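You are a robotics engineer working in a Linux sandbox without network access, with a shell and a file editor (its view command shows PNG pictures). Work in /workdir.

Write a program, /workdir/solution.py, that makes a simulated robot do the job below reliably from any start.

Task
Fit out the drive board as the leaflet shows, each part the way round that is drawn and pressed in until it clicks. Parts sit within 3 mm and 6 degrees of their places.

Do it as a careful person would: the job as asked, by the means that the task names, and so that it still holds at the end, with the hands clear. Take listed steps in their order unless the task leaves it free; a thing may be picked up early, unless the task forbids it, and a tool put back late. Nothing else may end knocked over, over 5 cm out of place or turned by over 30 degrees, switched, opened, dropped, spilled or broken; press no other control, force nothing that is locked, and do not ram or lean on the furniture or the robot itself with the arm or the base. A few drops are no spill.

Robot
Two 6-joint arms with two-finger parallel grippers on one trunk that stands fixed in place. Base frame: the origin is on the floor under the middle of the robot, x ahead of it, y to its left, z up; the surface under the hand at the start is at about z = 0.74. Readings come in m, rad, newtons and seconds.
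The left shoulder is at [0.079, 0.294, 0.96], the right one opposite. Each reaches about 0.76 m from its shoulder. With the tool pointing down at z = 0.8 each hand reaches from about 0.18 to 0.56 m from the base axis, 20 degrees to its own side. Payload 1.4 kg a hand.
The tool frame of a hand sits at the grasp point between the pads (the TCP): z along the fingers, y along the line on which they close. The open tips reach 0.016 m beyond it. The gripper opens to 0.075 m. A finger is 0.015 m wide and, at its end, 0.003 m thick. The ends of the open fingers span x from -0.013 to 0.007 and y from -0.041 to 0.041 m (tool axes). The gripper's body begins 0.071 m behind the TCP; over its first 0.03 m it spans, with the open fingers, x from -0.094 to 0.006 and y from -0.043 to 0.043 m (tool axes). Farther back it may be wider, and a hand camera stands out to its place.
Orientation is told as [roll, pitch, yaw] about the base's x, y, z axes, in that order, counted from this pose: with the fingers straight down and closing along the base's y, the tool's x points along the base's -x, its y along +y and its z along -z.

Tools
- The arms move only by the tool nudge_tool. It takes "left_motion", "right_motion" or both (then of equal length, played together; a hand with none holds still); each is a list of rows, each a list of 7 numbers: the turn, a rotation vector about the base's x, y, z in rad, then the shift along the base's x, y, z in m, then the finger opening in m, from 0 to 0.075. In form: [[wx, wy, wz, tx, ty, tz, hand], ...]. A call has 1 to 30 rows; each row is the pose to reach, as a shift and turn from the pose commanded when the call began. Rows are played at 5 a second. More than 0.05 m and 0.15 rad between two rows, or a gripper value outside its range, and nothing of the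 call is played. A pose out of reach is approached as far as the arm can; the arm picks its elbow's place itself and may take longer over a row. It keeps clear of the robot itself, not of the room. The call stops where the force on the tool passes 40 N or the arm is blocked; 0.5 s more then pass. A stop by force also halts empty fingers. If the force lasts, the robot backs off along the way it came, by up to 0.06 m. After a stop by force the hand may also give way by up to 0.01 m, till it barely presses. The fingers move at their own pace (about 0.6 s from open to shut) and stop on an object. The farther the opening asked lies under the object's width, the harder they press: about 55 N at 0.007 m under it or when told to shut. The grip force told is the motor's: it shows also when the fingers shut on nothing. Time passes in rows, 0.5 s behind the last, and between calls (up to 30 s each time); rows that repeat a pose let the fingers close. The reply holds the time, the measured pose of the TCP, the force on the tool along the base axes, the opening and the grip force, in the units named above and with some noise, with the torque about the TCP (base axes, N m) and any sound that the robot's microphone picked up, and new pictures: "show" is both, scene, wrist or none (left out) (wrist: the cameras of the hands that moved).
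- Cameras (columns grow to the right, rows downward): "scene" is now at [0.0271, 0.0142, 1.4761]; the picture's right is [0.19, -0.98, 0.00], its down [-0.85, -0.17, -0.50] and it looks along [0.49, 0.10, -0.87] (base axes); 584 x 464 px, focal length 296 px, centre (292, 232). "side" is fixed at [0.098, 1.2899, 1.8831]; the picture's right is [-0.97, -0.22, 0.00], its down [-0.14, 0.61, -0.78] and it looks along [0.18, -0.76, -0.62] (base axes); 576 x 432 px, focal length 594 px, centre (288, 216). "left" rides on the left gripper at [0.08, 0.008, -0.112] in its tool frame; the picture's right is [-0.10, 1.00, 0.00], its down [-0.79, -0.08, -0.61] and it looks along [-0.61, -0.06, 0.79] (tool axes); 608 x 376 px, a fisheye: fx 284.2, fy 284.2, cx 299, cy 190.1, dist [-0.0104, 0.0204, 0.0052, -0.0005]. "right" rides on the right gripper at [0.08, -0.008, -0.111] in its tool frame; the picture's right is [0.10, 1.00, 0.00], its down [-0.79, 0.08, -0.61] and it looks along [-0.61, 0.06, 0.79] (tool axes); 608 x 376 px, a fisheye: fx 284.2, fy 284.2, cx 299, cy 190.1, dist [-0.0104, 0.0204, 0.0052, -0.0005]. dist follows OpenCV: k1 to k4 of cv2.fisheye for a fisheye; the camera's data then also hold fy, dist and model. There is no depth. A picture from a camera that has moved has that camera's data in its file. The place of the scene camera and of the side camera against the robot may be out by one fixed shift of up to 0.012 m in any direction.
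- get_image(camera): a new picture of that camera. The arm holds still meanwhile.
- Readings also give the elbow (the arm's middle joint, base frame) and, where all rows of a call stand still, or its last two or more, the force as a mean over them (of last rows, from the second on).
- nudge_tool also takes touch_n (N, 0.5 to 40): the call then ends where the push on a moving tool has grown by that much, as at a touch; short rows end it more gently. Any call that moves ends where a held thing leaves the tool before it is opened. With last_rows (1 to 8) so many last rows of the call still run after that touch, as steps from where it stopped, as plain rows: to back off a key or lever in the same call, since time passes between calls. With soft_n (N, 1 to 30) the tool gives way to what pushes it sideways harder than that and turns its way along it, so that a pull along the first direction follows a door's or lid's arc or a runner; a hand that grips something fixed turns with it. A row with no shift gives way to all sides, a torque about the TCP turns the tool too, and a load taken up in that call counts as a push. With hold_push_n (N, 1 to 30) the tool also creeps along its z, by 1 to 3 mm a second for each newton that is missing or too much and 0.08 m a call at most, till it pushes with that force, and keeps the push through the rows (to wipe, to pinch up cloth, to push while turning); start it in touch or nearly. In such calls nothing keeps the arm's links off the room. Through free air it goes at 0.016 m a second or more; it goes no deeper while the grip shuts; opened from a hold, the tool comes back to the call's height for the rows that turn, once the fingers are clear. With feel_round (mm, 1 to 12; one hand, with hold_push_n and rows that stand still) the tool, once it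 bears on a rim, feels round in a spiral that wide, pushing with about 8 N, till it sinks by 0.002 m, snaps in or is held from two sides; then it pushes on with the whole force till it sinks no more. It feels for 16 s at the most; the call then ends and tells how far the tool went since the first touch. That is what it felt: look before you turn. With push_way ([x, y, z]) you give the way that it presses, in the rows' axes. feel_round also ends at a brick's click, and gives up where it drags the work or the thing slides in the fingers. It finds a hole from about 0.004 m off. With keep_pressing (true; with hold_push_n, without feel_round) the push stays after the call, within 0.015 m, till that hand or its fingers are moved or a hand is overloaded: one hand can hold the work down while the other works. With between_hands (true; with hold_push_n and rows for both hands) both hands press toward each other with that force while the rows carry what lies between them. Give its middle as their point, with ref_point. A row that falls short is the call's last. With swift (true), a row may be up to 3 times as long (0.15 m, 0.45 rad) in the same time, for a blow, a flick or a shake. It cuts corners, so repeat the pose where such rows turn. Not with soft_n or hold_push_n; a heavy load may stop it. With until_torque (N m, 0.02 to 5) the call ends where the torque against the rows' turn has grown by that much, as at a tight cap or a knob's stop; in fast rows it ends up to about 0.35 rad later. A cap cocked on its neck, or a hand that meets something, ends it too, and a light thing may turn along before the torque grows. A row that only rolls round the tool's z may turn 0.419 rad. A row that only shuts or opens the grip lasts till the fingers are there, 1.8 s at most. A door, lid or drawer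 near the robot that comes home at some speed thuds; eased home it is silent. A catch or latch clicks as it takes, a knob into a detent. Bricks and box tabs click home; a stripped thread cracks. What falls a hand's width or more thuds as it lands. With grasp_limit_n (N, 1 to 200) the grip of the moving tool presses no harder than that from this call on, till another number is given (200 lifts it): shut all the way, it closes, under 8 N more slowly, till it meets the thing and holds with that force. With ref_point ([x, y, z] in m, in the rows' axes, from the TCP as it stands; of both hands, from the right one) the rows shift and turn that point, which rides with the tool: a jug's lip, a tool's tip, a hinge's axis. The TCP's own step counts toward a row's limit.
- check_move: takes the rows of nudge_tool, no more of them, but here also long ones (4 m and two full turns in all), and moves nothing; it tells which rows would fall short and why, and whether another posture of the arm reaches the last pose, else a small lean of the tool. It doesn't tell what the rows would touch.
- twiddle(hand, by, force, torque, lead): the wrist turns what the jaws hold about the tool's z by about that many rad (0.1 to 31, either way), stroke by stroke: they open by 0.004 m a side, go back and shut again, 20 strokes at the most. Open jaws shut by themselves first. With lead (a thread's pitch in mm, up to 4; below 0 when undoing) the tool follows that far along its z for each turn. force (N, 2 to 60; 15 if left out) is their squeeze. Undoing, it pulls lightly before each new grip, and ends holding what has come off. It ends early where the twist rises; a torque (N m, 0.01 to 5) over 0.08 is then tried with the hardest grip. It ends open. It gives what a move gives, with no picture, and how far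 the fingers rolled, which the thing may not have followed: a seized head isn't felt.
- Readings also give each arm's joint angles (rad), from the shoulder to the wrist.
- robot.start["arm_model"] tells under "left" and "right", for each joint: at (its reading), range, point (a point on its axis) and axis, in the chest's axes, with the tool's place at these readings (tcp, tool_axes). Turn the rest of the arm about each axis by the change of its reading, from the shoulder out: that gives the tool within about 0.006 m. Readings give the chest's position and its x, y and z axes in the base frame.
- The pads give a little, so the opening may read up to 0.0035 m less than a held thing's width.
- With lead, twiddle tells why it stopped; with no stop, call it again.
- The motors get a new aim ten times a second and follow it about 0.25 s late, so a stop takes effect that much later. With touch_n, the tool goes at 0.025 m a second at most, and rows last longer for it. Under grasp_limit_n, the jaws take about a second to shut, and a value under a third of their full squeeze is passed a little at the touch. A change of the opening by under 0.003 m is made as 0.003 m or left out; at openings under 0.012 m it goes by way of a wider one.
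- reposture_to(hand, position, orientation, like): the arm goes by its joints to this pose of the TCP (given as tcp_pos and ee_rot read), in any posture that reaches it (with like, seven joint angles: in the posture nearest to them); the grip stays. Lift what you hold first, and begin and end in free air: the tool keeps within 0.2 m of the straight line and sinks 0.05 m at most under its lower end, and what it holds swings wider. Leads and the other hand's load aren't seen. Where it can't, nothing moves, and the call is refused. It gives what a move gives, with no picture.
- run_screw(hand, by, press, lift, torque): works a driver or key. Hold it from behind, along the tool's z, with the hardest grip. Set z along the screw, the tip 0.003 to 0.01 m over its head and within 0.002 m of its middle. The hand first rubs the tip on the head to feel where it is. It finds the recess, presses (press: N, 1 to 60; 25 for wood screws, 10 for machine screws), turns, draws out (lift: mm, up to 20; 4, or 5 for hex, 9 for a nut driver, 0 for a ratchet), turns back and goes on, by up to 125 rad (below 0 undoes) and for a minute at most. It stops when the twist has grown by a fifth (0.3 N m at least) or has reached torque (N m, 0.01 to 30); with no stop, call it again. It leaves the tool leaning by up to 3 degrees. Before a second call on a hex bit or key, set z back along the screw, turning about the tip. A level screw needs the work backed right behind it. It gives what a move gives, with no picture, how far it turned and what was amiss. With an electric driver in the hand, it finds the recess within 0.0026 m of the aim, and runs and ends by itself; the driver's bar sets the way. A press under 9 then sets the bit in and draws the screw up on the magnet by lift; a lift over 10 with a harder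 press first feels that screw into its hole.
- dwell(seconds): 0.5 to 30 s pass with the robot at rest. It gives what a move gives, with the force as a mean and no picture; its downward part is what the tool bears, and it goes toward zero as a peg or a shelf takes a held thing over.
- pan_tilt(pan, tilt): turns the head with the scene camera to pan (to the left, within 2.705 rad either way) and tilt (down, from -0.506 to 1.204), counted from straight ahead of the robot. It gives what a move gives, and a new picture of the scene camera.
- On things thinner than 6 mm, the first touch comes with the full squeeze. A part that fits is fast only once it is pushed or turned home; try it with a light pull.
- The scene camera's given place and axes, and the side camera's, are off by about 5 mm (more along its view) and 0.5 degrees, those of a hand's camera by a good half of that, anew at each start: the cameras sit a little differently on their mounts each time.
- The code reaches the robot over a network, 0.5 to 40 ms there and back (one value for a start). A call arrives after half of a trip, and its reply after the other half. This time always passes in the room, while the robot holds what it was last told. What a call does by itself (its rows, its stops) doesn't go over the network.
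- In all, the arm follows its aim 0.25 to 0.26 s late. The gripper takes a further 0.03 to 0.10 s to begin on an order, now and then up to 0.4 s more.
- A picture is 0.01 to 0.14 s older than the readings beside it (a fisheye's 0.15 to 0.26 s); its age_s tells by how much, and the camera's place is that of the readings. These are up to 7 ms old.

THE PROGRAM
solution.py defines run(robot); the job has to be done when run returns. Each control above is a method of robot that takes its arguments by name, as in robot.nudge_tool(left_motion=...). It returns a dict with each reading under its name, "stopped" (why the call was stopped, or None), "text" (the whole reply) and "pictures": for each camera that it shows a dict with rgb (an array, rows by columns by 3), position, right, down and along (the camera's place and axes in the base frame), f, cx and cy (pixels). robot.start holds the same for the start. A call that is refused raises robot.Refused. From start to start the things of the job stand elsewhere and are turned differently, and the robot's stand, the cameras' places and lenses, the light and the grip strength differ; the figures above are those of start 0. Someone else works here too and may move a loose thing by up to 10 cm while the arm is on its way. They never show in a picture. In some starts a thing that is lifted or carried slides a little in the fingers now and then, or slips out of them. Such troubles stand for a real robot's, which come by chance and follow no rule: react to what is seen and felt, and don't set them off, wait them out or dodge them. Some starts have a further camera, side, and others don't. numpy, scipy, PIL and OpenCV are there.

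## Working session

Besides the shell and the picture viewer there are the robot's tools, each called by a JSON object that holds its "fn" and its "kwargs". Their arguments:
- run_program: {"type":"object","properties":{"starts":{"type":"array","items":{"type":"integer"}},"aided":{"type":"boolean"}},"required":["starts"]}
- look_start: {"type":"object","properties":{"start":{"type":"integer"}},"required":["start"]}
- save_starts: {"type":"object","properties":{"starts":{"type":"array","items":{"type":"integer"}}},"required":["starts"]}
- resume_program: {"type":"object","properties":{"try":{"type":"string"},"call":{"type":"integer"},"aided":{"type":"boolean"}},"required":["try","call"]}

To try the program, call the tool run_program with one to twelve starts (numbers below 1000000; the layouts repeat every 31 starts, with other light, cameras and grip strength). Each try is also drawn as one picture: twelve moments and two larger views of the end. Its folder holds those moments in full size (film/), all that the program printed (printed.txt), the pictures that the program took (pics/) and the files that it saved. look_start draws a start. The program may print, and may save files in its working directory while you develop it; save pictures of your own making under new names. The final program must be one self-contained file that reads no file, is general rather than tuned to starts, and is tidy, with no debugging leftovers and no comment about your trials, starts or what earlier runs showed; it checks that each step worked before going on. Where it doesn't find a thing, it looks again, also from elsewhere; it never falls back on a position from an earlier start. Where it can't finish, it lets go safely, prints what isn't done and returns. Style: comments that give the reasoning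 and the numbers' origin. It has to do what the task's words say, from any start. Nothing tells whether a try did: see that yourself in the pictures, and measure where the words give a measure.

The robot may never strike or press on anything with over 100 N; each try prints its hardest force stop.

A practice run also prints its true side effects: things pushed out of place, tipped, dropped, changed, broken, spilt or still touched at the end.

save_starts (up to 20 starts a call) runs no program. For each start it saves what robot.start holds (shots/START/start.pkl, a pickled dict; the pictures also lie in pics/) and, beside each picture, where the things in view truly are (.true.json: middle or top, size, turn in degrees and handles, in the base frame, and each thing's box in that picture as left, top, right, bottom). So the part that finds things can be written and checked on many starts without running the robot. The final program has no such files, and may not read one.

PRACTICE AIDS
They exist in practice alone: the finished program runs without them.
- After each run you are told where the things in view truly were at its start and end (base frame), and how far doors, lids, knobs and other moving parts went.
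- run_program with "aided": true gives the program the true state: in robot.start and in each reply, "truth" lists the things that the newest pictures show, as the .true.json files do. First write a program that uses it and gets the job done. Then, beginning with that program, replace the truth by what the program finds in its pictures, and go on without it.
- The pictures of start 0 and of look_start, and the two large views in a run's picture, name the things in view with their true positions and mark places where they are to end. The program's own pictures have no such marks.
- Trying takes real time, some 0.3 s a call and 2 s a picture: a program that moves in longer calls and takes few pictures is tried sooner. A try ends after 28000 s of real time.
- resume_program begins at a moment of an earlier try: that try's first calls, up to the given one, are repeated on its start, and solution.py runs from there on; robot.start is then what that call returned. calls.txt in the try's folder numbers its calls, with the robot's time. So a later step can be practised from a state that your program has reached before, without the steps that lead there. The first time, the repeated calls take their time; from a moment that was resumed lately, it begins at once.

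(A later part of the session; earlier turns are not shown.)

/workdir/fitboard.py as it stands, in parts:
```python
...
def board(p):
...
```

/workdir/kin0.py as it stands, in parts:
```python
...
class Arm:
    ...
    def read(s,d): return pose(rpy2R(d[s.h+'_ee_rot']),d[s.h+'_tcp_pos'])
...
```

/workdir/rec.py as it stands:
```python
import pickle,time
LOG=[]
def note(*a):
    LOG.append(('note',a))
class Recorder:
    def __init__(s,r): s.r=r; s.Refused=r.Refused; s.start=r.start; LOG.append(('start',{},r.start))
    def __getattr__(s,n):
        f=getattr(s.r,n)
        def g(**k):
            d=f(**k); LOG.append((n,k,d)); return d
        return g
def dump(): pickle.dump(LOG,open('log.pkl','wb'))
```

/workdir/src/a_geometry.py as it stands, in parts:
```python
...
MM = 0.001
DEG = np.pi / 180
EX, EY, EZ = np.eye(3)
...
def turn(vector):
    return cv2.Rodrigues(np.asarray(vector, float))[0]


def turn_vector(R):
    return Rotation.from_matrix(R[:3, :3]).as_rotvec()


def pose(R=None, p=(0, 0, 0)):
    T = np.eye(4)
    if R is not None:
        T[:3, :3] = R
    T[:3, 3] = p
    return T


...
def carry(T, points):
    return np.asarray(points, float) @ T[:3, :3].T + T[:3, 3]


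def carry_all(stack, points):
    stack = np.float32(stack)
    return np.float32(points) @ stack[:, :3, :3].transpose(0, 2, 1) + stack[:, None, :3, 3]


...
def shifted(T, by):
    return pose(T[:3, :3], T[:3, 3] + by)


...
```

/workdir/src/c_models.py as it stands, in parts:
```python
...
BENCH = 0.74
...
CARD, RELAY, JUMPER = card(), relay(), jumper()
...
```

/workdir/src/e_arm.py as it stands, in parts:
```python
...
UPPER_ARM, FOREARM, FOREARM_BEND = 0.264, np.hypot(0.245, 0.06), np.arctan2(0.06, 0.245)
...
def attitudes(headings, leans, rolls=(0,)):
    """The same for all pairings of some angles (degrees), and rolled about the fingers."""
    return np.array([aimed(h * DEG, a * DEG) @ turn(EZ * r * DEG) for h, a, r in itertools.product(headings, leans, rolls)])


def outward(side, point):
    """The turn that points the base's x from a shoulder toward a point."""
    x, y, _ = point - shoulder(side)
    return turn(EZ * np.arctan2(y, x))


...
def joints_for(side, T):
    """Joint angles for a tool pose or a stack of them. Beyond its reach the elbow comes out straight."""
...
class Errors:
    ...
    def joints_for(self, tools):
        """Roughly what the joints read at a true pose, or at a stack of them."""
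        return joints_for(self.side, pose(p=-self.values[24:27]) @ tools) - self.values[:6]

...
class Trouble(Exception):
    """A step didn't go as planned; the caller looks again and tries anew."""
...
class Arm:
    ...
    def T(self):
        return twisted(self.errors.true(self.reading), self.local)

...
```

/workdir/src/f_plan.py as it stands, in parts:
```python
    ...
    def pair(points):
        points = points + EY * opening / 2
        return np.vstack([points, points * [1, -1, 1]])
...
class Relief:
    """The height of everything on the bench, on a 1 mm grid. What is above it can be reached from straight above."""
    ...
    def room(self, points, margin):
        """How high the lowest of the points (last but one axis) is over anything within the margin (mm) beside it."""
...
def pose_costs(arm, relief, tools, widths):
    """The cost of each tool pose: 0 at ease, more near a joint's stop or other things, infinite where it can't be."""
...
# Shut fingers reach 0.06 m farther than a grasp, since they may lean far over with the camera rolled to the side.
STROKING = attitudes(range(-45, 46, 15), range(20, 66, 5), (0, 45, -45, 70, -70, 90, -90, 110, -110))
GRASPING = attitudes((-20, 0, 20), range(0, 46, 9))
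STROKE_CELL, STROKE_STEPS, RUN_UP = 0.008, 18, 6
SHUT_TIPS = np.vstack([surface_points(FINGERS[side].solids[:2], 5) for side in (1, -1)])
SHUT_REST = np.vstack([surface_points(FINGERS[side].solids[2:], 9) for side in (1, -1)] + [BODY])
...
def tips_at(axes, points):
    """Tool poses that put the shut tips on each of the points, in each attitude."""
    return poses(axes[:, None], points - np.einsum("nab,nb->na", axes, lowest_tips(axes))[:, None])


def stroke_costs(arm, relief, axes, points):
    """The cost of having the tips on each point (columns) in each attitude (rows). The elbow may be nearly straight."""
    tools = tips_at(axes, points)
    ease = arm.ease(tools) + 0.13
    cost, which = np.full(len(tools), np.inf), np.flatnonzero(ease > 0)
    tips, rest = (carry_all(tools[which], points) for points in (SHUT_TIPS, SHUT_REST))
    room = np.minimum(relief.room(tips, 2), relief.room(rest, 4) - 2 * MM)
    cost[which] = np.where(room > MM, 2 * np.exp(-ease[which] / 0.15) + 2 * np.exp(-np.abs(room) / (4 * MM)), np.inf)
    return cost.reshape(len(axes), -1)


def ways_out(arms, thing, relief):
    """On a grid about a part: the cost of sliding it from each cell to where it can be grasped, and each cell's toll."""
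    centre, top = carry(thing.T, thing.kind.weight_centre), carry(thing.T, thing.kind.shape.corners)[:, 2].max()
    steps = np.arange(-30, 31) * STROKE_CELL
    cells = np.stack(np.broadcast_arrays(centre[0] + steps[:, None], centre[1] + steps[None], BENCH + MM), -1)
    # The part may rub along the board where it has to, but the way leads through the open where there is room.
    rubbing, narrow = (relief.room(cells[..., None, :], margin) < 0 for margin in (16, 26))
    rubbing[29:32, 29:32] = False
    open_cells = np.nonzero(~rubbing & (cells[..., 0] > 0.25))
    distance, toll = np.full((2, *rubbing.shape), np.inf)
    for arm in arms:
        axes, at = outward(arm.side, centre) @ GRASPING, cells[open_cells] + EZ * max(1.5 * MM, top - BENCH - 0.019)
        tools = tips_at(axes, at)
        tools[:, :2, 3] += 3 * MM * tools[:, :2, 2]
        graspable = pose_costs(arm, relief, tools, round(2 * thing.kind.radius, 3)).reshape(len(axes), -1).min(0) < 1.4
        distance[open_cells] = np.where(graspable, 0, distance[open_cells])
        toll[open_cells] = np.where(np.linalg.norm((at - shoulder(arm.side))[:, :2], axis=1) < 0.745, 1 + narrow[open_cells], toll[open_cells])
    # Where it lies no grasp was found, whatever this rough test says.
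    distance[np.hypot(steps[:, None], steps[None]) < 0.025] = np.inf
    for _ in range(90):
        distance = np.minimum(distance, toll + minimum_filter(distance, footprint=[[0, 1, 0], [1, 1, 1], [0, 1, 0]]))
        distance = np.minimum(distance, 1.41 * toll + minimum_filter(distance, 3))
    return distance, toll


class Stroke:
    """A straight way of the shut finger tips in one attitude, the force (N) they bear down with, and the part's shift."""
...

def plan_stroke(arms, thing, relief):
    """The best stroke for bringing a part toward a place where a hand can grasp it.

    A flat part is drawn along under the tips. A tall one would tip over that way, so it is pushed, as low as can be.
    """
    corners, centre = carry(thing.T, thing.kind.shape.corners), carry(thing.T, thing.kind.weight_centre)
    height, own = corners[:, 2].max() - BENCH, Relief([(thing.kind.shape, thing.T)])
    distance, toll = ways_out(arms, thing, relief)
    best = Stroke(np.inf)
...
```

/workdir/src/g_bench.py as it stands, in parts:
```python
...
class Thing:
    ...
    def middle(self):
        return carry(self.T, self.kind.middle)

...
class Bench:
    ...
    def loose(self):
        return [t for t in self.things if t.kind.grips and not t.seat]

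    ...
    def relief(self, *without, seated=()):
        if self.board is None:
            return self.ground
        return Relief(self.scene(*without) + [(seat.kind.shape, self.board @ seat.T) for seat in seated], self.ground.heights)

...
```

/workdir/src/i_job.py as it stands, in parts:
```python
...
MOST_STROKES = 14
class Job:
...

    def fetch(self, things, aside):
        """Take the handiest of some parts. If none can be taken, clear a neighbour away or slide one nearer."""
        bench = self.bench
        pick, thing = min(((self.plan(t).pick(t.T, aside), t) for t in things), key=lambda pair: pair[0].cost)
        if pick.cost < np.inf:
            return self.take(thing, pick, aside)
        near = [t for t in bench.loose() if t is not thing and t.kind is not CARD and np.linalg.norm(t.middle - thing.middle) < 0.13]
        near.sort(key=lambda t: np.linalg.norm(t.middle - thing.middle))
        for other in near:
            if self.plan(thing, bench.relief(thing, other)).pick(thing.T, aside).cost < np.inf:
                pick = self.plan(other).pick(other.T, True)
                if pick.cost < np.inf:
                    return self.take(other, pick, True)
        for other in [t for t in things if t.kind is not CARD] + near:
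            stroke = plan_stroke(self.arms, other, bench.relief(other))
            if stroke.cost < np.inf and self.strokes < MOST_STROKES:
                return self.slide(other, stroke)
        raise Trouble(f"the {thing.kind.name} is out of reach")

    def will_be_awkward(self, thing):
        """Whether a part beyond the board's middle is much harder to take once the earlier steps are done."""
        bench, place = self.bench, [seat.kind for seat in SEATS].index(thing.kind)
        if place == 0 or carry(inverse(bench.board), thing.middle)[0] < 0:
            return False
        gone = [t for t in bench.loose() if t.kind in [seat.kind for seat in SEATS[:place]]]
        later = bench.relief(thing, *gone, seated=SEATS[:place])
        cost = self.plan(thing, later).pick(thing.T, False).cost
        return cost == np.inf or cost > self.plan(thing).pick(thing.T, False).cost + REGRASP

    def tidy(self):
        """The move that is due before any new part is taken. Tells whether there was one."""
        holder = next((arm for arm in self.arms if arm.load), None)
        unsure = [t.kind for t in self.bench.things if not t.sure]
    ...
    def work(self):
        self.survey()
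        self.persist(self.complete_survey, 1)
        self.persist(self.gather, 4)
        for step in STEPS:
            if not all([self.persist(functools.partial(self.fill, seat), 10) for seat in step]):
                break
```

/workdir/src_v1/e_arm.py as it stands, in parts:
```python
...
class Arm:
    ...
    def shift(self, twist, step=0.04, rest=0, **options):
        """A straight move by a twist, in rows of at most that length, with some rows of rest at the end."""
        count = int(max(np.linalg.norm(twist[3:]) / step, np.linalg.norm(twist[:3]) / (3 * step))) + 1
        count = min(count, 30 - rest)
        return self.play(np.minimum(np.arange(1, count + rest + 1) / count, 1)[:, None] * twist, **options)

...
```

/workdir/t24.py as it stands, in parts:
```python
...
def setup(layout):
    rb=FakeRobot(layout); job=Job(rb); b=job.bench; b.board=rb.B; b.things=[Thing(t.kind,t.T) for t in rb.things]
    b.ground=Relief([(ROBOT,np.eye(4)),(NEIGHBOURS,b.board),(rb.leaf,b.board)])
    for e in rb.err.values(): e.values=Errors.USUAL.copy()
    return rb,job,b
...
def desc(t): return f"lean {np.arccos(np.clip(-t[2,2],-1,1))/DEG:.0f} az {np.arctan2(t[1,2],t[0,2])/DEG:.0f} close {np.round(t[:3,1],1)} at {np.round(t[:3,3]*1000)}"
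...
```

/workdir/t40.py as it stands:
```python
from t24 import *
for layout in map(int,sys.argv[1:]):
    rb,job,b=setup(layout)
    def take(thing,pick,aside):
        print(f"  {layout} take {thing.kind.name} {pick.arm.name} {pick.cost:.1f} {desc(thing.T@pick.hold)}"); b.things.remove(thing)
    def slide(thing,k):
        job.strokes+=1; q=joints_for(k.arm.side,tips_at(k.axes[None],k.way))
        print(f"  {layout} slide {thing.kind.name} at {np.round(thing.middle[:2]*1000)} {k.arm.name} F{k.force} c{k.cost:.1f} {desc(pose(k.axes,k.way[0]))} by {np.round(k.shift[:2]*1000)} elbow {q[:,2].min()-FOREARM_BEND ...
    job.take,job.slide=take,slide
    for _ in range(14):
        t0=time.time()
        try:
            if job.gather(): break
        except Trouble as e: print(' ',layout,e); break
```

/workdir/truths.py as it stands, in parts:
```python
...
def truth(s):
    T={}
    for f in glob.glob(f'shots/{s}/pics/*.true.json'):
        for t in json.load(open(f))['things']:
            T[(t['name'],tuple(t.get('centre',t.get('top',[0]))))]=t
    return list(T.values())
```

```bash
cd /workdir && python3 - <<'E'
def sub(f,a,b):
    s=open(f).read(); assert s.count(a)==1,(f,a,s.count(a)); open(f,'w').write(s.replace(a,b))
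def between(f,a,b,new):
    s=open(f).read(); i=s.index(a); j=s.index(b,i) if b else len(s); open(f,'w').write(s[:i]+new+s[j:])
P='src/f_plan.py'
between(P,'STROKING = ','GRASPING','''STROKING = attitudes(range(-50, 51, 10), (20, 30, 38, 44, 48, 50, 52, 54, 57, 60, 64), (0, 45, -45, 60, -60, 75, -75, 90, -90, 105, -105))
''')
sub(P,'''STROKE_CELL, STROKE_STEPS, RUN_UP = 0.008, 18, 6
''','''STROKE_CELL, RUN_UP = 0.008, 6
''')
between(P,'''    """The cost of having the tips on each point''','def ways_out','''    """The cost of having the tips on each point (columns) in each attitude (rows).

    At a price the elbow may be nearly straight, and the fingers may graze an edge.
    """
    tools = tips_at(axes, points)
    ease = arm.ease(tools) + 0.13
    cost, which = np.full(len(tools), np.inf), np.flatnonzero(ease > 0)
    tips, rest = (carry_all(tools[which], points) for points in (SHUT_TIPS, SHUT_REST))
    bare, ample = (np.minimum(relief.room(tips, margin), relief.room(rest, 2 * margin) - margin * MM) for margin in (0, 3))
    tightness = np.exp(-np.clip(bare, -2 * MM, 1) / (3 * MM)) + 2 * np.exp(-np.maximum(ample, 0) / (4 * MM))
    cost[which] = np.where(bare > -1.5 * MM, 2 * np.exp(-ease[which] / 0.15) + tightness, np.inf)
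    return cost.reshape(len(axes), -1)


''')
between(P,'def plan_stroke(',None,'''def contacts(arm, thing, relief, own):
    """Where the tips could move a part, the best first: cost, point, force (N) and the attitudes that suit.

    They draw it along by its top, or push it with no force from above, as low as can be and just past its middle.
    """
    centre, top = carry(thing.T, thing.kind.weight_centre), own.heights.max()
    level, towards = thing.T[:3, np.argsort(np.abs(thing.T[2, :3]))[:2]], outward(arm.side, centre)
    found = [(z / 0.01, np.r_[centre[:2], BENCH + z] + 3 * MM * towards[:, 0], 0) for z in (0.005, 0.011, 0.017) if BENCH + z < top - 0.007]
    for offset in np.array(list(itertools.product((0, -7, 7, -10.5, 10.5), repeat=2))) * MM:
        point = np.r_[(centre + level @ offset)[:2], top]
        if all(own.room(point[None] + level @ step, 0) < 2 * MM for step in 2.5 * MM * np.vstack([np.eye(2), -np.eye(2)])):
            found.append((np.linalg.norm(offset) / 0.007 + (top - BENCH) / 0.008, point, 5))
    rated = []
    for price, point, force in found:
        costs = stroke_costs(arm, relief, towards @ STROKING, point[None])[:, 0]
        order = np.argsort(costs)[:40]
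        rated.append((price + 2 * costs.min(), price, point, force, towards @ STROKING[order[costs[order] < np.inf]]))
    return [contact for cost, *contact in sorted(rated, key=lambda contact: contact[0]) if cost < np.inf]


def plan_stroke(arms, thing, relief):
    """The best stroke for bringing a part toward a place where a hand can grasp it."""
    corners, own = carry(thing.T, thing.kind.shape.corners), Relief([(thing.kind.shape, thing.T)])
    height = corners[:, 2].max() - BENCH
    distance, toll = ways_out(arms, thing, relief)
    best = Stroke(np.inf)
    for arm in arms:
        options = contacts(arm, thing, relief, own)
        for heading in [turn(EZ * angle * DEG)[:, 0] for angle in range(0, 360, 15)]:
            index = tuple(np.round(30 + np.arange(18)[:, None] * heading[:2]).astype(int).T)
            left = distance[index] + 0.4 * np.cumsum(toll[index])
            # Drawn by its top, a part tips over unless its leading edge is about as far ahead as it is tall.
            draws = [option for option in options if option[2] and ((corners - option[1]) @ heading).max() > 0.8 * height]
            for price, point, force, axes in draws[:3] + [option for option in options if not option[2]]:
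                # A pushed part turns off the tips after some 60 mm, and a tall one may roll over under them.
                most = 8 if not force else 5 if height > 0.017 else 17
                ends = [end for end in range(3, most + 1) if left[end] < min(left[0], best.cost - price)]
                if not ends:
                    continue
                way = point + STROKE_CELL * np.arange(0 if force else -RUN_UP, ends[-1] + 1)[:, None] * heading
                costs, firsts = stroke_costs(arm, relief, axes, way), np.zeros(len(axes), int)
                if not force:
                    # The tips come down at the last place before the part that is clear of it.
                    clear = own.room(carry_all(tips_at(axes, way[:RUN_UP]), SHUT_TIPS), 3).reshape(len(axes), -1) > 2 * MM
                    firsts = np.where(clear, np.arange(RUN_UP), 0).max(1)
                    costs[~clear.any(1)] = np.inf
                for k, end in itertools.product(range(len(axes)), ends):
                    span = slice(firsts[k], firsts[k] + end + 1 + (not force))
                    cost = costs[k, span].max() + costs[k, span].mean() + left[end] + price
                    if cost < best.cost:
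                        best = Stroke(cost, arm, axes[k], way[span], force, end * STROKE_CELL * heading)
    return best
''')
E
(python3 t40.py 11 16 25 22 13 > /tmp/a.txt & python3 t40.py 9 1 3 27 5 8 24 > /tmp/b.txt; wait); cat /tmp/a.txt /tmp/b.txt | grep -v lacks
```

```text
  11 slide yellow fuse at [723. -10.] left F5 c19.4 lean 52 az -15 close [-0.6  0.2 -0.8] at [727.  -2. 750.] by [  0. 136.] elbow 0.32 9s
  16 slide relay at [677.  -1.] right F0 c11.8 lean 44 az 56 close [-0.8 -0.2 -0.6] at [670.  21. 757.] by [ 17. -62.] elbow 0.36 18s
  25 slide loop jumper at [683. -17.] left F5 c9.1 lean 48 az -47 close [ 0.8 -0.1  0.6] at [684. -18. 754.] by [  0. 120.] elbow 0.46 13s
  22 slide yellow fuse at [ 678. -109.] right F5 c3.8 lean 38 az 38 close [-0.9  0.2 -0.4] at [ 680. -104.  750.] by [ 12. -21.] elbow 0.44 10s
  22 the relay is out of reach
  13 slide blue fuse at [720. 134.] left F5 c4.5 lean 60 az -14 close [0.5 0.4 0.7] at [725. 136. 750.] by [-32.   0.] elbow 0.93 7s
  13 take blue fuse left 11.0 lean 50 az 0 close [-0.  1. -0.] at [687. 134. 758.]
  9 slide yellow fuse at [755. 168.] left F5 c4.1 lean 60 az -20 close [0.5 0.1 0.8] at [754. 173. 750.] by [-40.   0.] elbow 0.84 22s
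  9 slide green fuse at [722.  98.] left F5 c6.5 lean 60 az -27 close [-0.4  0.2 -0.9] at [719. 102. 750.] by [-28.  28.] elbow 0.86 16s
  9 slide relay at [719.  28.] left F5 c31.1 lean 54 az -43 close [ 0.6 -0.2  0.8] at [718.  24. 767.] by [28. 28.] elbow 0.38 16s
  9 slide relay at [747.  56.] left F5 c25.9 lean 60 az -50 close [ 0.5 -0.2  0.8] at [747.  52. 767.] by [10. 39.] elbow 0.52 17s
  9 slide relay at [758.  95.] left F0 c18.9 lean 64 az -47 close [0.6 0.1 0.8] at [760.  58. 757.] by [ 0. 64.] elbow 0.39 16s
  9 slide relay at [758. 159.] left F0 c9.6 lean 60 az -22 close [0.6 0.3 0.7] at [760. 130. 751.] by [ 0. 64.] elbow 0.62 13s
  3 slide blue fuse at [678.  65.] left F5 c4.6 lean 52 az -61 close [ 0.8 -0.   0.6] at [683.  66. 750.] by [ 0. 48.] elbow 0.71 8s
  27 slide blue fuse at [683. -69.] right F5 c9.9 lean 38 az 61 close [-0.8 -0.4 -0.5] at [681. -65. 750.] by [ -0. -88.] elbow 0.28 3s
  27 slide blue fuse at [ 683. -157.] right F5 c22.1 lean 30 az 23 close [-0.9 -0.1 -0.5] at [ 681. -153.  750.] by [ 12. -21.] elbow 0.43 4s
  5 slide relay at [667.  66.] left F0 c6.4 lean 38 az -41 close [ 0.8 -0.1  0.5] at [663.  38. 757.] by [12. 46.] elbow 0.58 15s
  5 take relay left 8.1 lean 42 az -15 close [0.3 1.  0. ] at [674. 114. 763.]
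  24 slide blue fuse at [640. -12.] right F5 c4.4 lean 30 az 17 close [0.8 0.3 0.5] at [639.  -7. 750.] by [-10. -39.] elbow 0.52 7s
  24 take blue fuse right 8.3 lean 36 az 9 close [-0.1  1.   0. ] at [624. -52. 759.]
```

```bash
cd /workdir && python3 - <<'E'
def between(f,a,b,new):
    s=open(f).read(); i=s.index(a); j=s.index(b,i) if b else len(s); open(f,'w').write(s[:i]+new+s[j:])
between('src/i_job.py','    def fetch(','    def will_be_awkward','''    def fetch(self, things, aside):
        """Take the handiest of some parts. If none can be taken, make room or slide one nearer."""
        pick, thing = min(((self.plan(t).pick(t.T, aside), t) for t in things), key=lambda pair: pair[0].cost)
        if pick.cost < np.inf:
            self.take(thing, pick, aside)
        elif not any(self.get_at(t, aside) for t in things) and not any(self.get_at(t, True) for t in self.neighbours(thing)):
            raise Trouble(f"the {thing.kind.name} is out of reach")

    def neighbours(self, thing):
        others = [t for t in self.bench.loose() if t is not thing and t.kind is not CARD]
        apart = {t: np.linalg.norm(t.middle - thing.middle) for t in others}
        return sorted((t for t in others if apart[t] < 0.16), key=apart.get)

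    def get_at(self, thing, aside):
        """Make one move toward a part that can't be grasped: clear a neighbour away, or slide it. Tells if there is one."""
        bench = self.bench
        movable = {t: pick for t in self.neighbours(thing) if (pick := self.plan(t).pick(t.T, True)).cost < np.inf}
        if thing.kind is not CARD and self.plan(thing).pick(thing.T, aside).cost < np.inf:
            return False
        hindering = [t for t in movable if self.plan(thing, bench.relief(thing, t)).pick(thing.T, aside).cost < np.inf]
        stroke = Stroke(np.inf)
        if not hindering and thing.kind is not CARD and self.strokes < MOST_STROKES:
            stroke = plan_stroke(self.arms, thing, bench.relief(thing))
            if movable and stroke.cost > 15 and plan_stroke(self.arms, thing, bench.relief(thing, *movable)).cost < stroke.cost - 5:
                hindering = list(movable)
        if hindering:
            self.take(hindering[0], movable[hindering[0]], True)
        elif stroke.cost < np.inf:
            self.slide(thing, stroke)
        return bool(hindering) or stroke.cost < np.inf

''')
E
cat > t40.py <<'E'
from t24 import *
for layout in map(int,sys.argv[1:]):
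    rb,job,b=setup(layout); costs=[]
    def take(thing,pick,aside):
        if aside or pick.cost>7.5: print(f"  {layout} take {thing.kind.name} {pick.arm.name} {'aside' if aside else ''} {pick.cost:.1f} {desc(thing.T@pick.hold)}")
        if aside:
            plan=job.plan(thing); stages,onward,_=plan.staging; thing.T=stages[onward.argmin()]
        else:
            thing.seat=job.plan(thing).seat; thing.T=b.board@thing.seat.T; costs.append(round(pick.cost))
    def slide(thing,k):
        job.strokes+=1; q=joints_for(k.arm.side,tips_at(k.axes[None],k.way))
        print(f"  {layout} slide {thing.kind.name} at {np.round(thing.middle[:2]*1000)} {k.arm.name} F{k.force} c{k.cost:.1f} {desc(pose(k.axes,k.way[0]))[:14]} by {np.round(k.shift[:2]*1000)} elbow {q[:,2].min()-FOREARM_BEND:.2f} after {len(costs)}"); thing.T=shifted(thing.T,k.shift)
    job.take,job.slide=take,slide; job.survey=job.complete_survey=lambda:True; t0=time.time()
    job.work(); print(layout,len(costs),costs,round(time.time()-t0),flush=True)
E
(python3 t40.py 22 27 11 16 25 13 > /tmp/a.txt & python3 t40.py 9 1 3 5 8 24 > /tmp/b.txt; wait); cat /tmp/a.txt /tmp/b.txt | grep -v lacks
```

```text
  22 slide yellow fuse at [ 678. -109.] right F5 c3.8 lean 38 az 38  by [ 12. -21.] elbow 0.44 after 0
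  22 slide yellow fuse at [ 690. -130.] right F5 c3.4 lean 44 az 15  by [  6. -23.] elbow 0.69 after 0
Trying again: the relay is out of reach
Trying again: the relay is out of reach
Trying again: the relay is out of reach
Trying again: the relay is out of reach
  22 take yellow fuse right  10.0 lean 50 az 44 close [-0.7  0.7  0. ] at [ 695. -154.  758.]
Trying again: the relay is out of reach
Trying again: the relay is out of reach
Trying again: the relay is out of reach
Trying again: the relay is out of reach
Trying again: the relay is out of reach
Trying again: the relay is out of reach
Trying again: the relay is out of reach
Trying again: the relay is out of reach
Trying again: the relay is out of reach
Trying again: the relay is out of reach
22 11 [4, 1, 1, 4, 2, 3, 4, 4, 4, 10, 3] 239
  27 slide blue fuse at [683. -69.] right F5 c9.9 lean 38 az 61  by [ -0. -88.] elbow 0.28 after 0
  27 slide blue fuse at [ 683. -157.] right F5 c22.1 lean 30 az 23  by [ 12. -21.] elbow 0.43 after 0
  27 take blue fuse right  8.9 lean 48 az 31 close [-0.5  0.9  0. ] at [ 689. -181.  760.]
27 13 [3, 1, 5, 4, 2, 1, 4, 9, 3, 3, 3, 4, 3] 29
  11 slide yellow fuse at [723. -10.] left F5 c19.4 lean 52 az -15 by [  0. 136.] elbow 0.32 after 0
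  11 take green fuse left  11.7 lean 48 az 16 close [-0.2  1.   0. ] at [711. 198. 760.]
  11 take yellow fuse left  11.4 lean 50 az -3 close [ 0.1  1.  -0. ] at [716. 126. 758.]
  11 slide loop jumper at [554. 104.] left F5 c4.7 lean 44 az -22 by [ 6. 23.] elbow 1.54 after 12
11 13 [5, 2, 3, 5, 2, 2, 5, 4, 12, 11, 4, 6, 4] 26
  16 slide relay at [677.  -1.] right F0 c11.8 lean 44 az 56  by [ 17. -62.] elbow 0.36 after 0
  16 take processor card right  35.0 lean 60 az 23 close [-0.4  0.9  0. ] at [ 578. -159.  782.]
  16 take blue fuse left  8.4 lean 40 az -0 close [0. 1. 0.] at [615. 279. 762.]
16 13 [35, 1, 1, 2, 2, 2, 5, 8, 6, 3, 3, 5, 5] 26
  25 slide loop jumper at [683. -17.] left F5 c9.1 lean 48 az -47 by [  0. 120.] elbow 0.46 after 0
25 13 [3, 1, 1, 4, 1, 1, 4, 3, 3, 3, 3, 4, 7] 16
  13 slide blue fuse at [720. 134.] left F5 c4.5 lean 60 az -14 by [-32.   0.] elbow 0.93 after 0
  13 take blue fuse left aside 11.0 lean 50 az 0 close [-0.  1. -0.] at [687. 134. 758.]
13 13 [3, 3, 3, 4, 1, 1, 2, 3, 3, 4, 3, 3, 4] 12
  9 slide yellow fuse at [755. 168.] left F5 c4.1 lean 60 az -20 by [-40.   0.] elbow 0.84 after 0
  9 slide green fuse at [722.  98.] left F5 c6.5 lean 60 az -27 by [-28.  28.] elbow 0.86 after 0
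  9 take green fuse left aside 9.7 lean 46 az -50 close [0.8 0.6 0. ] at [682. 140. 762.]
  9 slide relay at [719.  28.] left F5 c16.3 lean 52 az -43 by [10. 39.] elbow 0.57 after 0
  9 slide relay at [729.  67.] left F5 c10.3 lean 54 az -40 by [ 0. 40.] elbow 0.69 after 0
  9 take yellow fuse left  9.1 lean 48 az 10 close [-0.1  1.   0. ] at [708. 167. 760.]
  9 take relay left  8.6 lean 54 az -10 close [ 0.2  1.  -0. ] at [722. 108. 768.]
9 13 [5, 2, 3, 2, 2, 3, 5, 4, 4, 9, 4, 9, 5] 148
  1 take purple driver left  8.7 lean 54 az -34 close [0.6 0.8 0. ] at [729. 217. 771.]
  1 take loop jumper left  7.5 lean 6 az -113 close [-0.9  0.4  0. ] at [445. 156. 759.]
1 13 [4, 1, 3, 4, 2, 2, 9, 4, 4, 3, 3, 7, 8] 15
  3 slide blue fuse at [678.  65.] left F5 c4.6 lean 52 az -61 by [ 0. 48.] elbow 0.71 after 0
  3 take blue fuse left  12.2 lean 48 az -50 close [0.8 0.6 0. ] at [673. 118. 760.]
  3 take loop jumper left  10.9 lean 48 az -27 close [0.5 0.9 0. ] at [708. 170. 758.]
3 13 [3, 1, 1, 1, 1, 1, 1, 12, 5, 4, 3, 3, 11] 29
  5 slide relay at [667.  66.] left F0 c6.4 lean 38 az -41 by [12. 46.] elbow 0.58 after 0
  5 take relay left aside 8.1 lean 42 az -15 close [0.3 1.  0. ] at [674. 114. 763.]
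  5 take blue fuse left  9.7 lean 30 az -23 close [ 0.3  0.9 -0. ] at [638. 170. 763.]
  5 take green fuse left  8.9 lean 48 az -31 close [ 0.5  0.9 -0. ] at [711. 217. 760.]
5 13 [4, 1, 1, 1, 2, 2, 3, 10, 9, 3, 1, 3, 4] 45
  8 take yellow fuse left  11.5 lean 50 az -66 close [ 0.9  0.4 -0. ] at [633. 170. 761.]
8 13 [4, 1, 1, 5, 2, 5, 6, 4, 4, 12, 3, 6, 4] 23
  24 slide blue fuse at [640. -12.] right F5 c4.4 lean 30 az 17  by [-10. -39.] elbow 0.52 after 0
  24 take blue fuse right aside 8.3 lean 36 az 9 close [-0.1  1.   0. ] at [624. -52. 759.]
  24 take green fuse left  8.0 lean 12 az -88 close [-1.  -0.2  0. ] at [499. 159. 762.]
24 13 [3, 1, 1, 1, 1, 1, 4, 3, 8, 3, 3, 3, 4] 17
```

```bash
cd /workdir && cat > t43.py <<'E'
from t24 import *
for layout in range(31):
    rb,job,b=setup(layout); c=next(t for t in b.things if t.kind is CARD); p=job.plan(c); k=p.pick(c.T,False)
    here=np.array([pose_costs(a,p.relief,c.T@p.holds.T,p.holds.width) for a in job.arms])
    print(layout,np.round((c.T[:2,3]-b.board[:2,3])*1000),round(turn_vector(c.T)[2]/DEG),f"{k.cost:.1f}",k.arm.name,(here<np.inf).sum(1),(p.seated<np.inf).sum(1),f"direct {(here+p.seated).min():.1f} passed {(here+p.passed).min():.1f}", [ (t['yaw'],t['tilt']) for t in truth(layout) if t['name'].endswith('card')])
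E
python3 t43.py | grep -v lacks
```

```text
0 [  70. -249.] -27 3.5 right [ 1 36] [20  2] direct 3.5 passed inf [(-117.0, 1)]
1 [  71. -216.] 22 3.7 right [0 8] [2 2] direct 3.7 passed inf [(-68.0, 1)]
2 [  13. -216.] -2 3.0 left [14 78] [28  0] direct 3.0 passed inf [(-92.0, 1)]
3 [ 122. -170.] -31 3.5 right [ 0 13] [1 3] direct 3.5 passed inf [(-121.0, 1)]
4 [  38. -226.] 9 1.0 right [  0 107] [14 47] direct 1.0 passed inf [(-81.0, 1)]
5 [ 105. -249.] 0 3.7 right [ 0 10] [2 2] direct 3.7 passed inf [(-90.0, 1)]
6 [  64. -217.] 0 2.8 right [ 0 77] [11  7] direct 2.8 passed inf [(-90.0, 1)]
7 [  95. -237.] 32 3.5 right [ 0 30] [20  2] direct 3.5 passed inf [(-58.0, 1)]
8 [  72. -212.] 0 3.7 right [ 0 12] [2 2] direct 3.7 passed inf [(-90.0, 1)]
9 [   4. -204.] -10 4.8 right [ 0 39] [0 1] direct 4.8 passed inf [(-100.0, 1)]
10 [ 113. -215.] -8 3.5 right [ 0 28] [20  2] direct 3.5 passed inf [(-98.0, 1)]
11 [ 105. -237.] 30 4.8 right [0 7] [0 1] direct 4.8 passed inf [(-60.0, 1)]
12 [ 120. -241.] 0 2.8 right [0 8] [11  7] direct 2.8 passed inf [(-90.0, 1)]
13 [ 104. -243.] -23 2.9 right [ 0 16] [1 3] direct 2.9 passed inf [(-113.0, 1)]
14 [  83. -230.] 34 2.3 right [ 0 74] [39 31] direct 2.3 passed inf [(-56.0, 1)]
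15 [  48. -251.] -9 3.5 right [ 0 84] [20  2] direct 3.5 passed inf [(-99.0, 1)]
16 [  44. -211.] 23 35.0 right [ 1 14] [3 0] direct inf passed inf [(-67.0, 1)]
17 [   7. -201.] -20 1.9 right [ 5 75] [39 31] direct 1.9 passed inf [(-110.0, 1)]
18 [  80. -210.] 2 1.0 right [  0 109] [14 47] direct 1.0 passed inf [(-88.0, 1)]
19 [ -10. -203.] -5 2.8 right [  5 105] [11  7] direct 2.8 passed inf [(-95.0, 1)]
20 [  58. -237.] -15 1.9 right [ 4 83] [39 31] direct 1.9 passed inf [(-105.0, 1)]
21 [  45. -251.] -21 2.2 right [ 0 80] [ 3 19] direct 2.2 passed inf [(-111.0, 1)]
22 [  92. -204.] 25 3.7 right [0 5] [2 2] direct 3.7 passed inf [(-65.0, 1)]
23 [  76. -208.] 2 5.4 left [ 1 32] [28  0] direct 5.4 passed inf [(-88.0, 1)]
24 [  72. -243.] -26 2.8 right [ 1 65] [11  7] direct 2.8 passed inf [(-116.0, 1)]
25 [ -30. -246.] -4 2.9 right [  0 119] [1 3] direct 2.9 passed inf [(-94.0, 1)]
26 [  76. -255.] 0 2.9 right [0 7] [1 3] direct 2.9 passed inf [(-90.0, 1)]
27 [  99. -196.] -35 3.0 right [ 0 15] [1 3] direct 3.0 passed inf [(-125.0, 1)]
28 [ 120. -158.] -22 2.8 right [ 0 23] [11  7] direct 2.8 passed inf [(-112.0, 1)]
29 [  56. -218.] -20 1.1 right [ 1 92] [14 47] direct 1.1 passed inf [(-110.0, 1)]
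30 [  13. -203.] 9 3.3 left [  6 104] [20  2] direct 3.3 passed inf [(-81.0, 1)]
```

```bash
cd /workdir; ls; wc -l src/*.py; cat build.sh; cat fk.sh
```

```text
__pycache__
board.pkl
board2.pkl
build.sh
dbg.py
dev.py
ep
ex1.py
ex2.py
ex3.py
ex4.py
ex5.py
ex6.py
ex7.py
ex8.py
fake.py
fitboard.py
fitfing.py
fitparts.py
fk.sh
kin0.py
lg.py
mont.py
pics
rec.py
runs
sfm.pkl
sfm.py
shots
solution.py
src
src_v1
src_v2
src_v3
start0
sweep.py
t.py
t1.py
t10.py
t11.py
t12.py
t13.py
t14.py
t15.py
t16.py
t17.py
t18.py
t19.py
t2.py
t20.py
t21.py
t22.py
t23.py
t24.py
t25.py
t26.py
t27.py
t28.py
t29.py
t3.py
t30.py
t31.py
t32.py
t33.py
t34.py
t35.py
t36.py
t37.py
t38.py
t39.py
t4.py
t40.py
t41.py
t42.py
t43.py
t5.py
t6.py
t7.py
t8.py
t9.py
truths.py
v
    83 src/a_geometry.py
    99 src/b_shapes.py
   157 src/c_models.py
   260 src/d_vision.py
   276 src/e_arm.py
   457 src/f_plan.py
   303 src/g_bench.py
   124 src/h_travel.py
   437 src/i_job.py
    11 src/j_run.py
  2207 total
#!/bin/sh
cd /workdir; cat src/*.py "$@" > solution.py; python3 -m py_compile solution.py
#!/bin/sh
# fk.sh "layout opts" "layout opts"
cd /workdir; cat src/*.py rec.py dbg.py | sed 's/^VERB=\[0\]/VERB=[1]/' > /tmp/fakesol.py
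i=0; for a in "$@"; do i=$((i+1)); echo "$a"; done | xargs -P2 -I{} sh -c 'timeout 1500 python3 -u fake.py {} > "/tmp/f_$(echo {} | tr -d " =.").txt" 2>&1'
for a in "$@"; do echo "== $a"; grep -E "FAKE|Trying|Giving|Not done|Error|slide|seek|no click|watcher False|aside|stage|File" "/tmp/f_$(echo $a | tr -d " =.").txt" | cut -c1-150 | head -${N:-22}; done
```

```bash
cd /workdir; cat src/a_geometry.py src/c_models.py
```

```text
import functools
import itertools
import re

import cv2
import numpy as np
from scipy.ndimage import median_filter, minimum_filter
from scipy.spatial import ConvexHull
from scipy.spatial.distance import cdist
from scipy.spatial.transform import Rotation

MM = 0.001
DEG = np.pi / 180
EX, EY, EZ = np.eye(3)
HALF_TURN = np.diag([-1.0, -1.0, 1.0, 1.0])

# ---------------------------------------------------------------- geometry


def turn(vector):
    return cv2.Rodrigues(np.asarray(vector, float))[0]


def turn_vector(R):
    return Rotation.from_matrix(R[:3, :3]).as_rotvec()


def pose(R=None, p=(0, 0, 0)):
    T = np.eye(4)
    if R is not None:
        T[:3, :3] = R
    T[:3, 3] = p
    return T


def poses(R, p):
    """A flat stack of poses from stacks of axes and of places that broadcast against each other."""
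    T = np.zeros((*np.broadcast_shapes(R.shape[:-2], p.shape[:-1]), 4, 4))
    T[..., :3, :3], T[..., :3, 3], T[..., 3, 3] = R, p, 1
    return T.reshape(-1, 4, 4)


def inverse(T):
    return pose(T[:3, :3].T, -T[:3, :3].T @ T[:3, 3])


def carry(T, points):
    return np.asarray(points, float) @ T[:3, :3].T + T[:3, 3]


def carry_all(stack, points):
    stack = np.float32(stack)
    return np.float32(points) @ stack[:, :3, :3].transpose(0, 2, 1) + stack[:, None, :3, 3]


def turned(T, vector, about):
    """T turned about a point of the outer frame."""
    return pose(turn(vector), about) @ shifted(T, -about)


def shifted(T, by):
    return pose(T[:3, :3], T[:3, 3] + by)


def twisted(T, twist):
    """T turned by twist[:3] about its own origin and shifted by twist[3:], both in the outer frame."""
    return pose(turn(twist[:3]) @ T[:3, :3], T[:3, 3] + twist[3:])


def twist_between(A, B):
    return np.r_[turn_vector(B[:3, :3] @ A[:3, :3].T), B[:3, 3] - A[:3, 3]]


def gap(A, B):
    """Distance (m) and angle (rad) between two poses."""
    twist = twist_between(A, B)
    return np.linalg.norm(twist[3:]), np.linalg.norm(twist[:3])


def unit(v):
    return v / (np.linalg.norm(v, axis=-1, keepdims=True) + 1e-12)


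# ---------------------------------------------------------------- the things of the job
# All sizes are in mm and were measured on close pictures. The board's frame has its origin in the middle of the
# circuit board's top, x to the back, y to the left. A part's frame lies under its pins, turned as the leaflet draws it.

BENCH = 0.74
BOARD_HEIGHT = 28 * MM


def finger_solids(side, rings):
    """A finger with its pad in the plane y = 0, from rings of (z, thickness, front x, back x) in the tool's frame."""
    corners = [[(x, side * y, z) for x in (front, back) for y in (0, thick)] for z, thick, front, back in rings]
    return [Solid(a + b, "finger") for a, b in zip(corners, corners[1:])]


# The fingers as the hand's own camera sees their outline.
SEEN_RINGS = [(16, 1.8, 6.5, -6.9), (-12, 6.8, 6.5, -27.3), (-50, 22.7, 6.5, -49.9)]
SEEN_FINGERS = {side: Shape(finger_solids(side, SEEN_RINGS)
                            + [box((-94, 6.5), sorted((0, 25 * side)), (-100, -50.01), "finger", edges=False)])
                for side in (1, -1)}
SEEN_PALM = Shape([box((-94, 6.5), 86, (-100, -62), "finger", edges=False)])


def seen_hand(T, opening):
    return [(SEEN_FINGERS[side], T @ pose(p=EY * side * opening / 2)) for side in (1, -1)] + [(SEEN_PALM, T)]


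def both_fingers(opening):
    return Shape([Solid(s.points / MM + EY * side * opening / 2 / MM, "finger", bool(s.edges))
                  for side in (1, -1) for s in SEEN_FINGERS[side].solids] + SEEN_PALM.solids)


def resting_poses(shape, weight_centre):
    """The poses in which a shape lies still on a level top, with the angle (rad) that it takes to tip each over."""
    hull, rests = ConvexHull(shape.corners), []
    for plane in hull.equations[np.unique(hull.equations.round(4) + 0.0, axis=0, return_index=True)[1]]:
        R = Rotation.align_vectors([-EZ], [plane[:3]])[0].as_matrix()
        points = (shape.corners - weight_centre) @ R.T
        height = -points[:, 2].min()
        foot = points[points[:, 2] < 1e-6 - height, :2]
        tip = np.arctan2(-ConvexHull(foot, qhull_options="QJ").equations[:, 2].max(), height)
        if tip > 7 * DEG:
            rests.append((pose(R, EZ * height - R @ weight_centre), tip))
    return rests


class Kind:
    """A kind of thing: its shape, the colour that gives it away, and how it may be held.

    A grip is a block of the part, the axis (0: x, 1: y, 2: z) along which the jaws close on it, and its cost for
    plugging in: best are jaws that close across the slot, for they centre the part where it matters. A grip
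    without that cost is over the pins, and only good for moving the part on the bench.
    """

    def __init__(self, name, colour, solids, weight_centre=(0, 0, 0), grips=(), either_way=False):
        self.name, self.colour, self.shape = name, colour, Shape(solids, 1.0 if grips else 2.0)
        self.grips, self.either_way = grips, either_way
        self.middle = (self.shape.corners.min(0) + self.shape.corners.max(0)) / 2
        self.radius = np.linalg.norm(self.shape.corners - self.middle, axis=1).max()
        self.weight_centre = np.array(weight_centre) * MM
        self.rests = resting_poses(self.shape, self.weight_centre) if grips else [(np.eye(4), 1.0)]
        # A part that is the same either way round looks alike on opposite sides.
        self.distinct_rests = [(T, tip) for T, tip in self.rests if not either_way or T[2, :2].sum() > -0.1]


def driver(colour, length, sink_material, height):
    sink, plate = box(20, 20, (10.6, height), sink_material), box(length, 30, (9, 10.6), colour)
    pins = length / 2 - 6
    solids = [sink, plate, box(about(length / 2 - 3.5, 4.3), 22.4, (10.6, 10.65), "white"),
              box(about(pins, 4.9), 24, (0, 9), "black"), box(about(-pins, 4.9), 16, (0, 9), "black")]
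    return Kind(colour + " driver", colour, solids, (0, 0, height / 2), [(sink, 0, 0.2), (sink, 1, 0)])


def fuse(colour):
    solids = [box(29, 8.8, (12, 30.3), colour), box(30, 10, (30.3, 34), colour)]
    solids += [box(about(x, 7.5), 1, (0, 12), "blade") for x in (-8.15, 8.15)]
    body = box(30, 10, (12, 34), colour)
    grips = [(body, 0, 2), (body, 1, 0), (box(22, 10, (0, 34), colour), 2, None)]
    return Kind(colour + " fuse", colour, solids, (0, 0, 22), grips, True)


def relay():
    body = box(28, 28, (11, 36), "grey")
    solids = [box(27.2, 27.2, (11.3, 35.8), "grey"), box(22.2, 6.2, (35.8, 35.85), "steel")]  # its edges are rounded
    solids += [box(about(x, 6.1), about(y, 0.8), (0, 11), "gold") for x in (-8.2, 8.2) for y in (-8.6, 8.6)]
    return Kind("relay", "grey", solids, (0, 0, 22), [(body, 0, 0.8), (body, 1, 0), (box(22, 18, (0, 36), "grey"), 2, None)], True)


def jumper():
    body = box(22, 14, (9.4, 26.2), "orange")
    solids = [body, box(16.2, 8, (0, 9.4), "orange"), box(14, 3, (26.2, 34), "wire", edges=False)]
    return Kind("loop jumper", "orange", solids, (0, 0, 16), [(body, 0, 0.8), (body, 1, 0)], True)


def card():
    cover = box((-8, -0.8), 44, (24, 54), "steel")
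    solids = [cover, box(1.6, 80, (8, 56), "navy"), box((0.8, 3.8), 44, (24, 54), "black"),
              box(1.6, about(-6, 57), (0, 8), "gold")]
    return Kind("processor card", "navy", solids, (-2, 0, 35), [(cover, 1, 0), (box((-8, 3.8), 44, (24, 54), "steel"), 0, 0)])


CARD, RELAY, JUMPER = card(), relay(), jumper()
RED, PURPLE = driver("red", 40, "black", 30.6), driver("purple", 34, "steel", 25.6)
BLUE, GREEN, YELLOW = fuse("blue"), fuse("green"), fuse("yellow")

STAND = Kind("card stand", "pink", [box(44, 84, (0, 5), "pink"), box(12, about(-6.4, 66), (5, 16), "pink")])
IN_STAND = pose(p=EZ * 8 * MM)
HOLDER = Kind("fuse holder", "pink", [box(184, 48, (0, 5), "pink"), box(about(69, 16), 26, (5, 15), "pink")]
              + [box(about(x, 16), 36, (5, 20), "pink") for x in (-69, -23, 23)])
TRAY = Kind("scrap tray", "red", [box(144, 94, (0, 3), "red", edges=False)]
            + [box(150, about(y, 3), (0, 28), "red") for y in (-48.5, 48.5)]
            + [box(about(x, 3), 94, (0, 28), "red") for x in (-73.5, 73.5)], either_way=True)


class Seat:
    """A place on the board: the kind that goes there, its pose when home, and how deep the socket is."""

    def __init__(self, name, kind, x, y, z, mouth):
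        self.name, self.kind, self.T, self.depth = name, kind, pose(p=np.array([x, y, z]) * MM), (mouth - z) * MM


# The leaflet's steps 2 to 7. Within a step, the places farthest from the side that the hand comes from are first.
STEPS = [
    [Seat("CPU", CARD, 74.1, 0, 1.5, 9.5)],
    [Seat(f"axis {3 - k}", RED, 18, 20 + 40 * k, 0, 5.3) for k in range(3)],
    [Seat(f"axis {4 + k}", PURPLE, 18, -20 - 40 * k, 0, 5.3) for k in range(3)],
    [Seat("fuse", kind, -55, y, 1.7, 13.7) for kind, y in ((BLUE, 48), (GREEN, 76), (YELLOW, 104))],
    [Seat("brake", RELAY, -55, -2, 1.65, 12.65), Seat("power", RELAY, -55, -50, 1.65, 12.65)],
    [Seat("stop loop", JUMPER, -55, -100, 0.3, 9.7)],
]
SEATS = [seat for step in STEPS for seat in step]


def board_shape():
    solids = [box(184, 250, (-1.6, 0), "pcb"), box(191.4, 257.4, (-28, -2.7), "steel"),
              box(about(74.1, 9.1), about(-6.07, 62.1), (0, 9.5), "white"),
              box(about(77, 12), (-117, -73), (0, 15), "black", edges=False)]
    for x, side in itertools.product((-70, 70), (1, -1)):
        solids += [box(about(x, 22), about(138 * side, 20), (-28, -25), "steel", edges=False),
                   box(about(x, 10), about(140 * side, 10), (-25, -19), "steel", edges=False)]
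    for seat in SEATS:
        x, y = seat.T[:2, 3] / MM
        if seat.kind in (RED, PURPLE):
            pins = 14 if seat.kind is RED else 11
            solids += [box(about(x + a, 9.3), about(y, w), (0, 5.3), "black") for a, w in ((pins, 28.35), (-pins, 20.35))]
        elif seat.kind is RELAY:
            solids += [box(about(x, 31.8), about(y, 31.8), (0, 12.65), "grey")]
        elif seat.kind is JUMPER:
            solids += [box(about(x, 20.8), about(y, 13), (0, 9.7), "socket"), box(about(x, 17), about(y, 9), (1, 9.75), "black")]
        elif seat.kind is not CARD:
            solids += [box(about(x, 33.7), about(y, 12.85), (0, 13.7), "grey"),
                       box(about(-81, 10.2), about(y, 20.4), (-1, 0.05), seat.kind.colour)]
    return Shape(solids, 2.0)


BOARD = board_shape()
```

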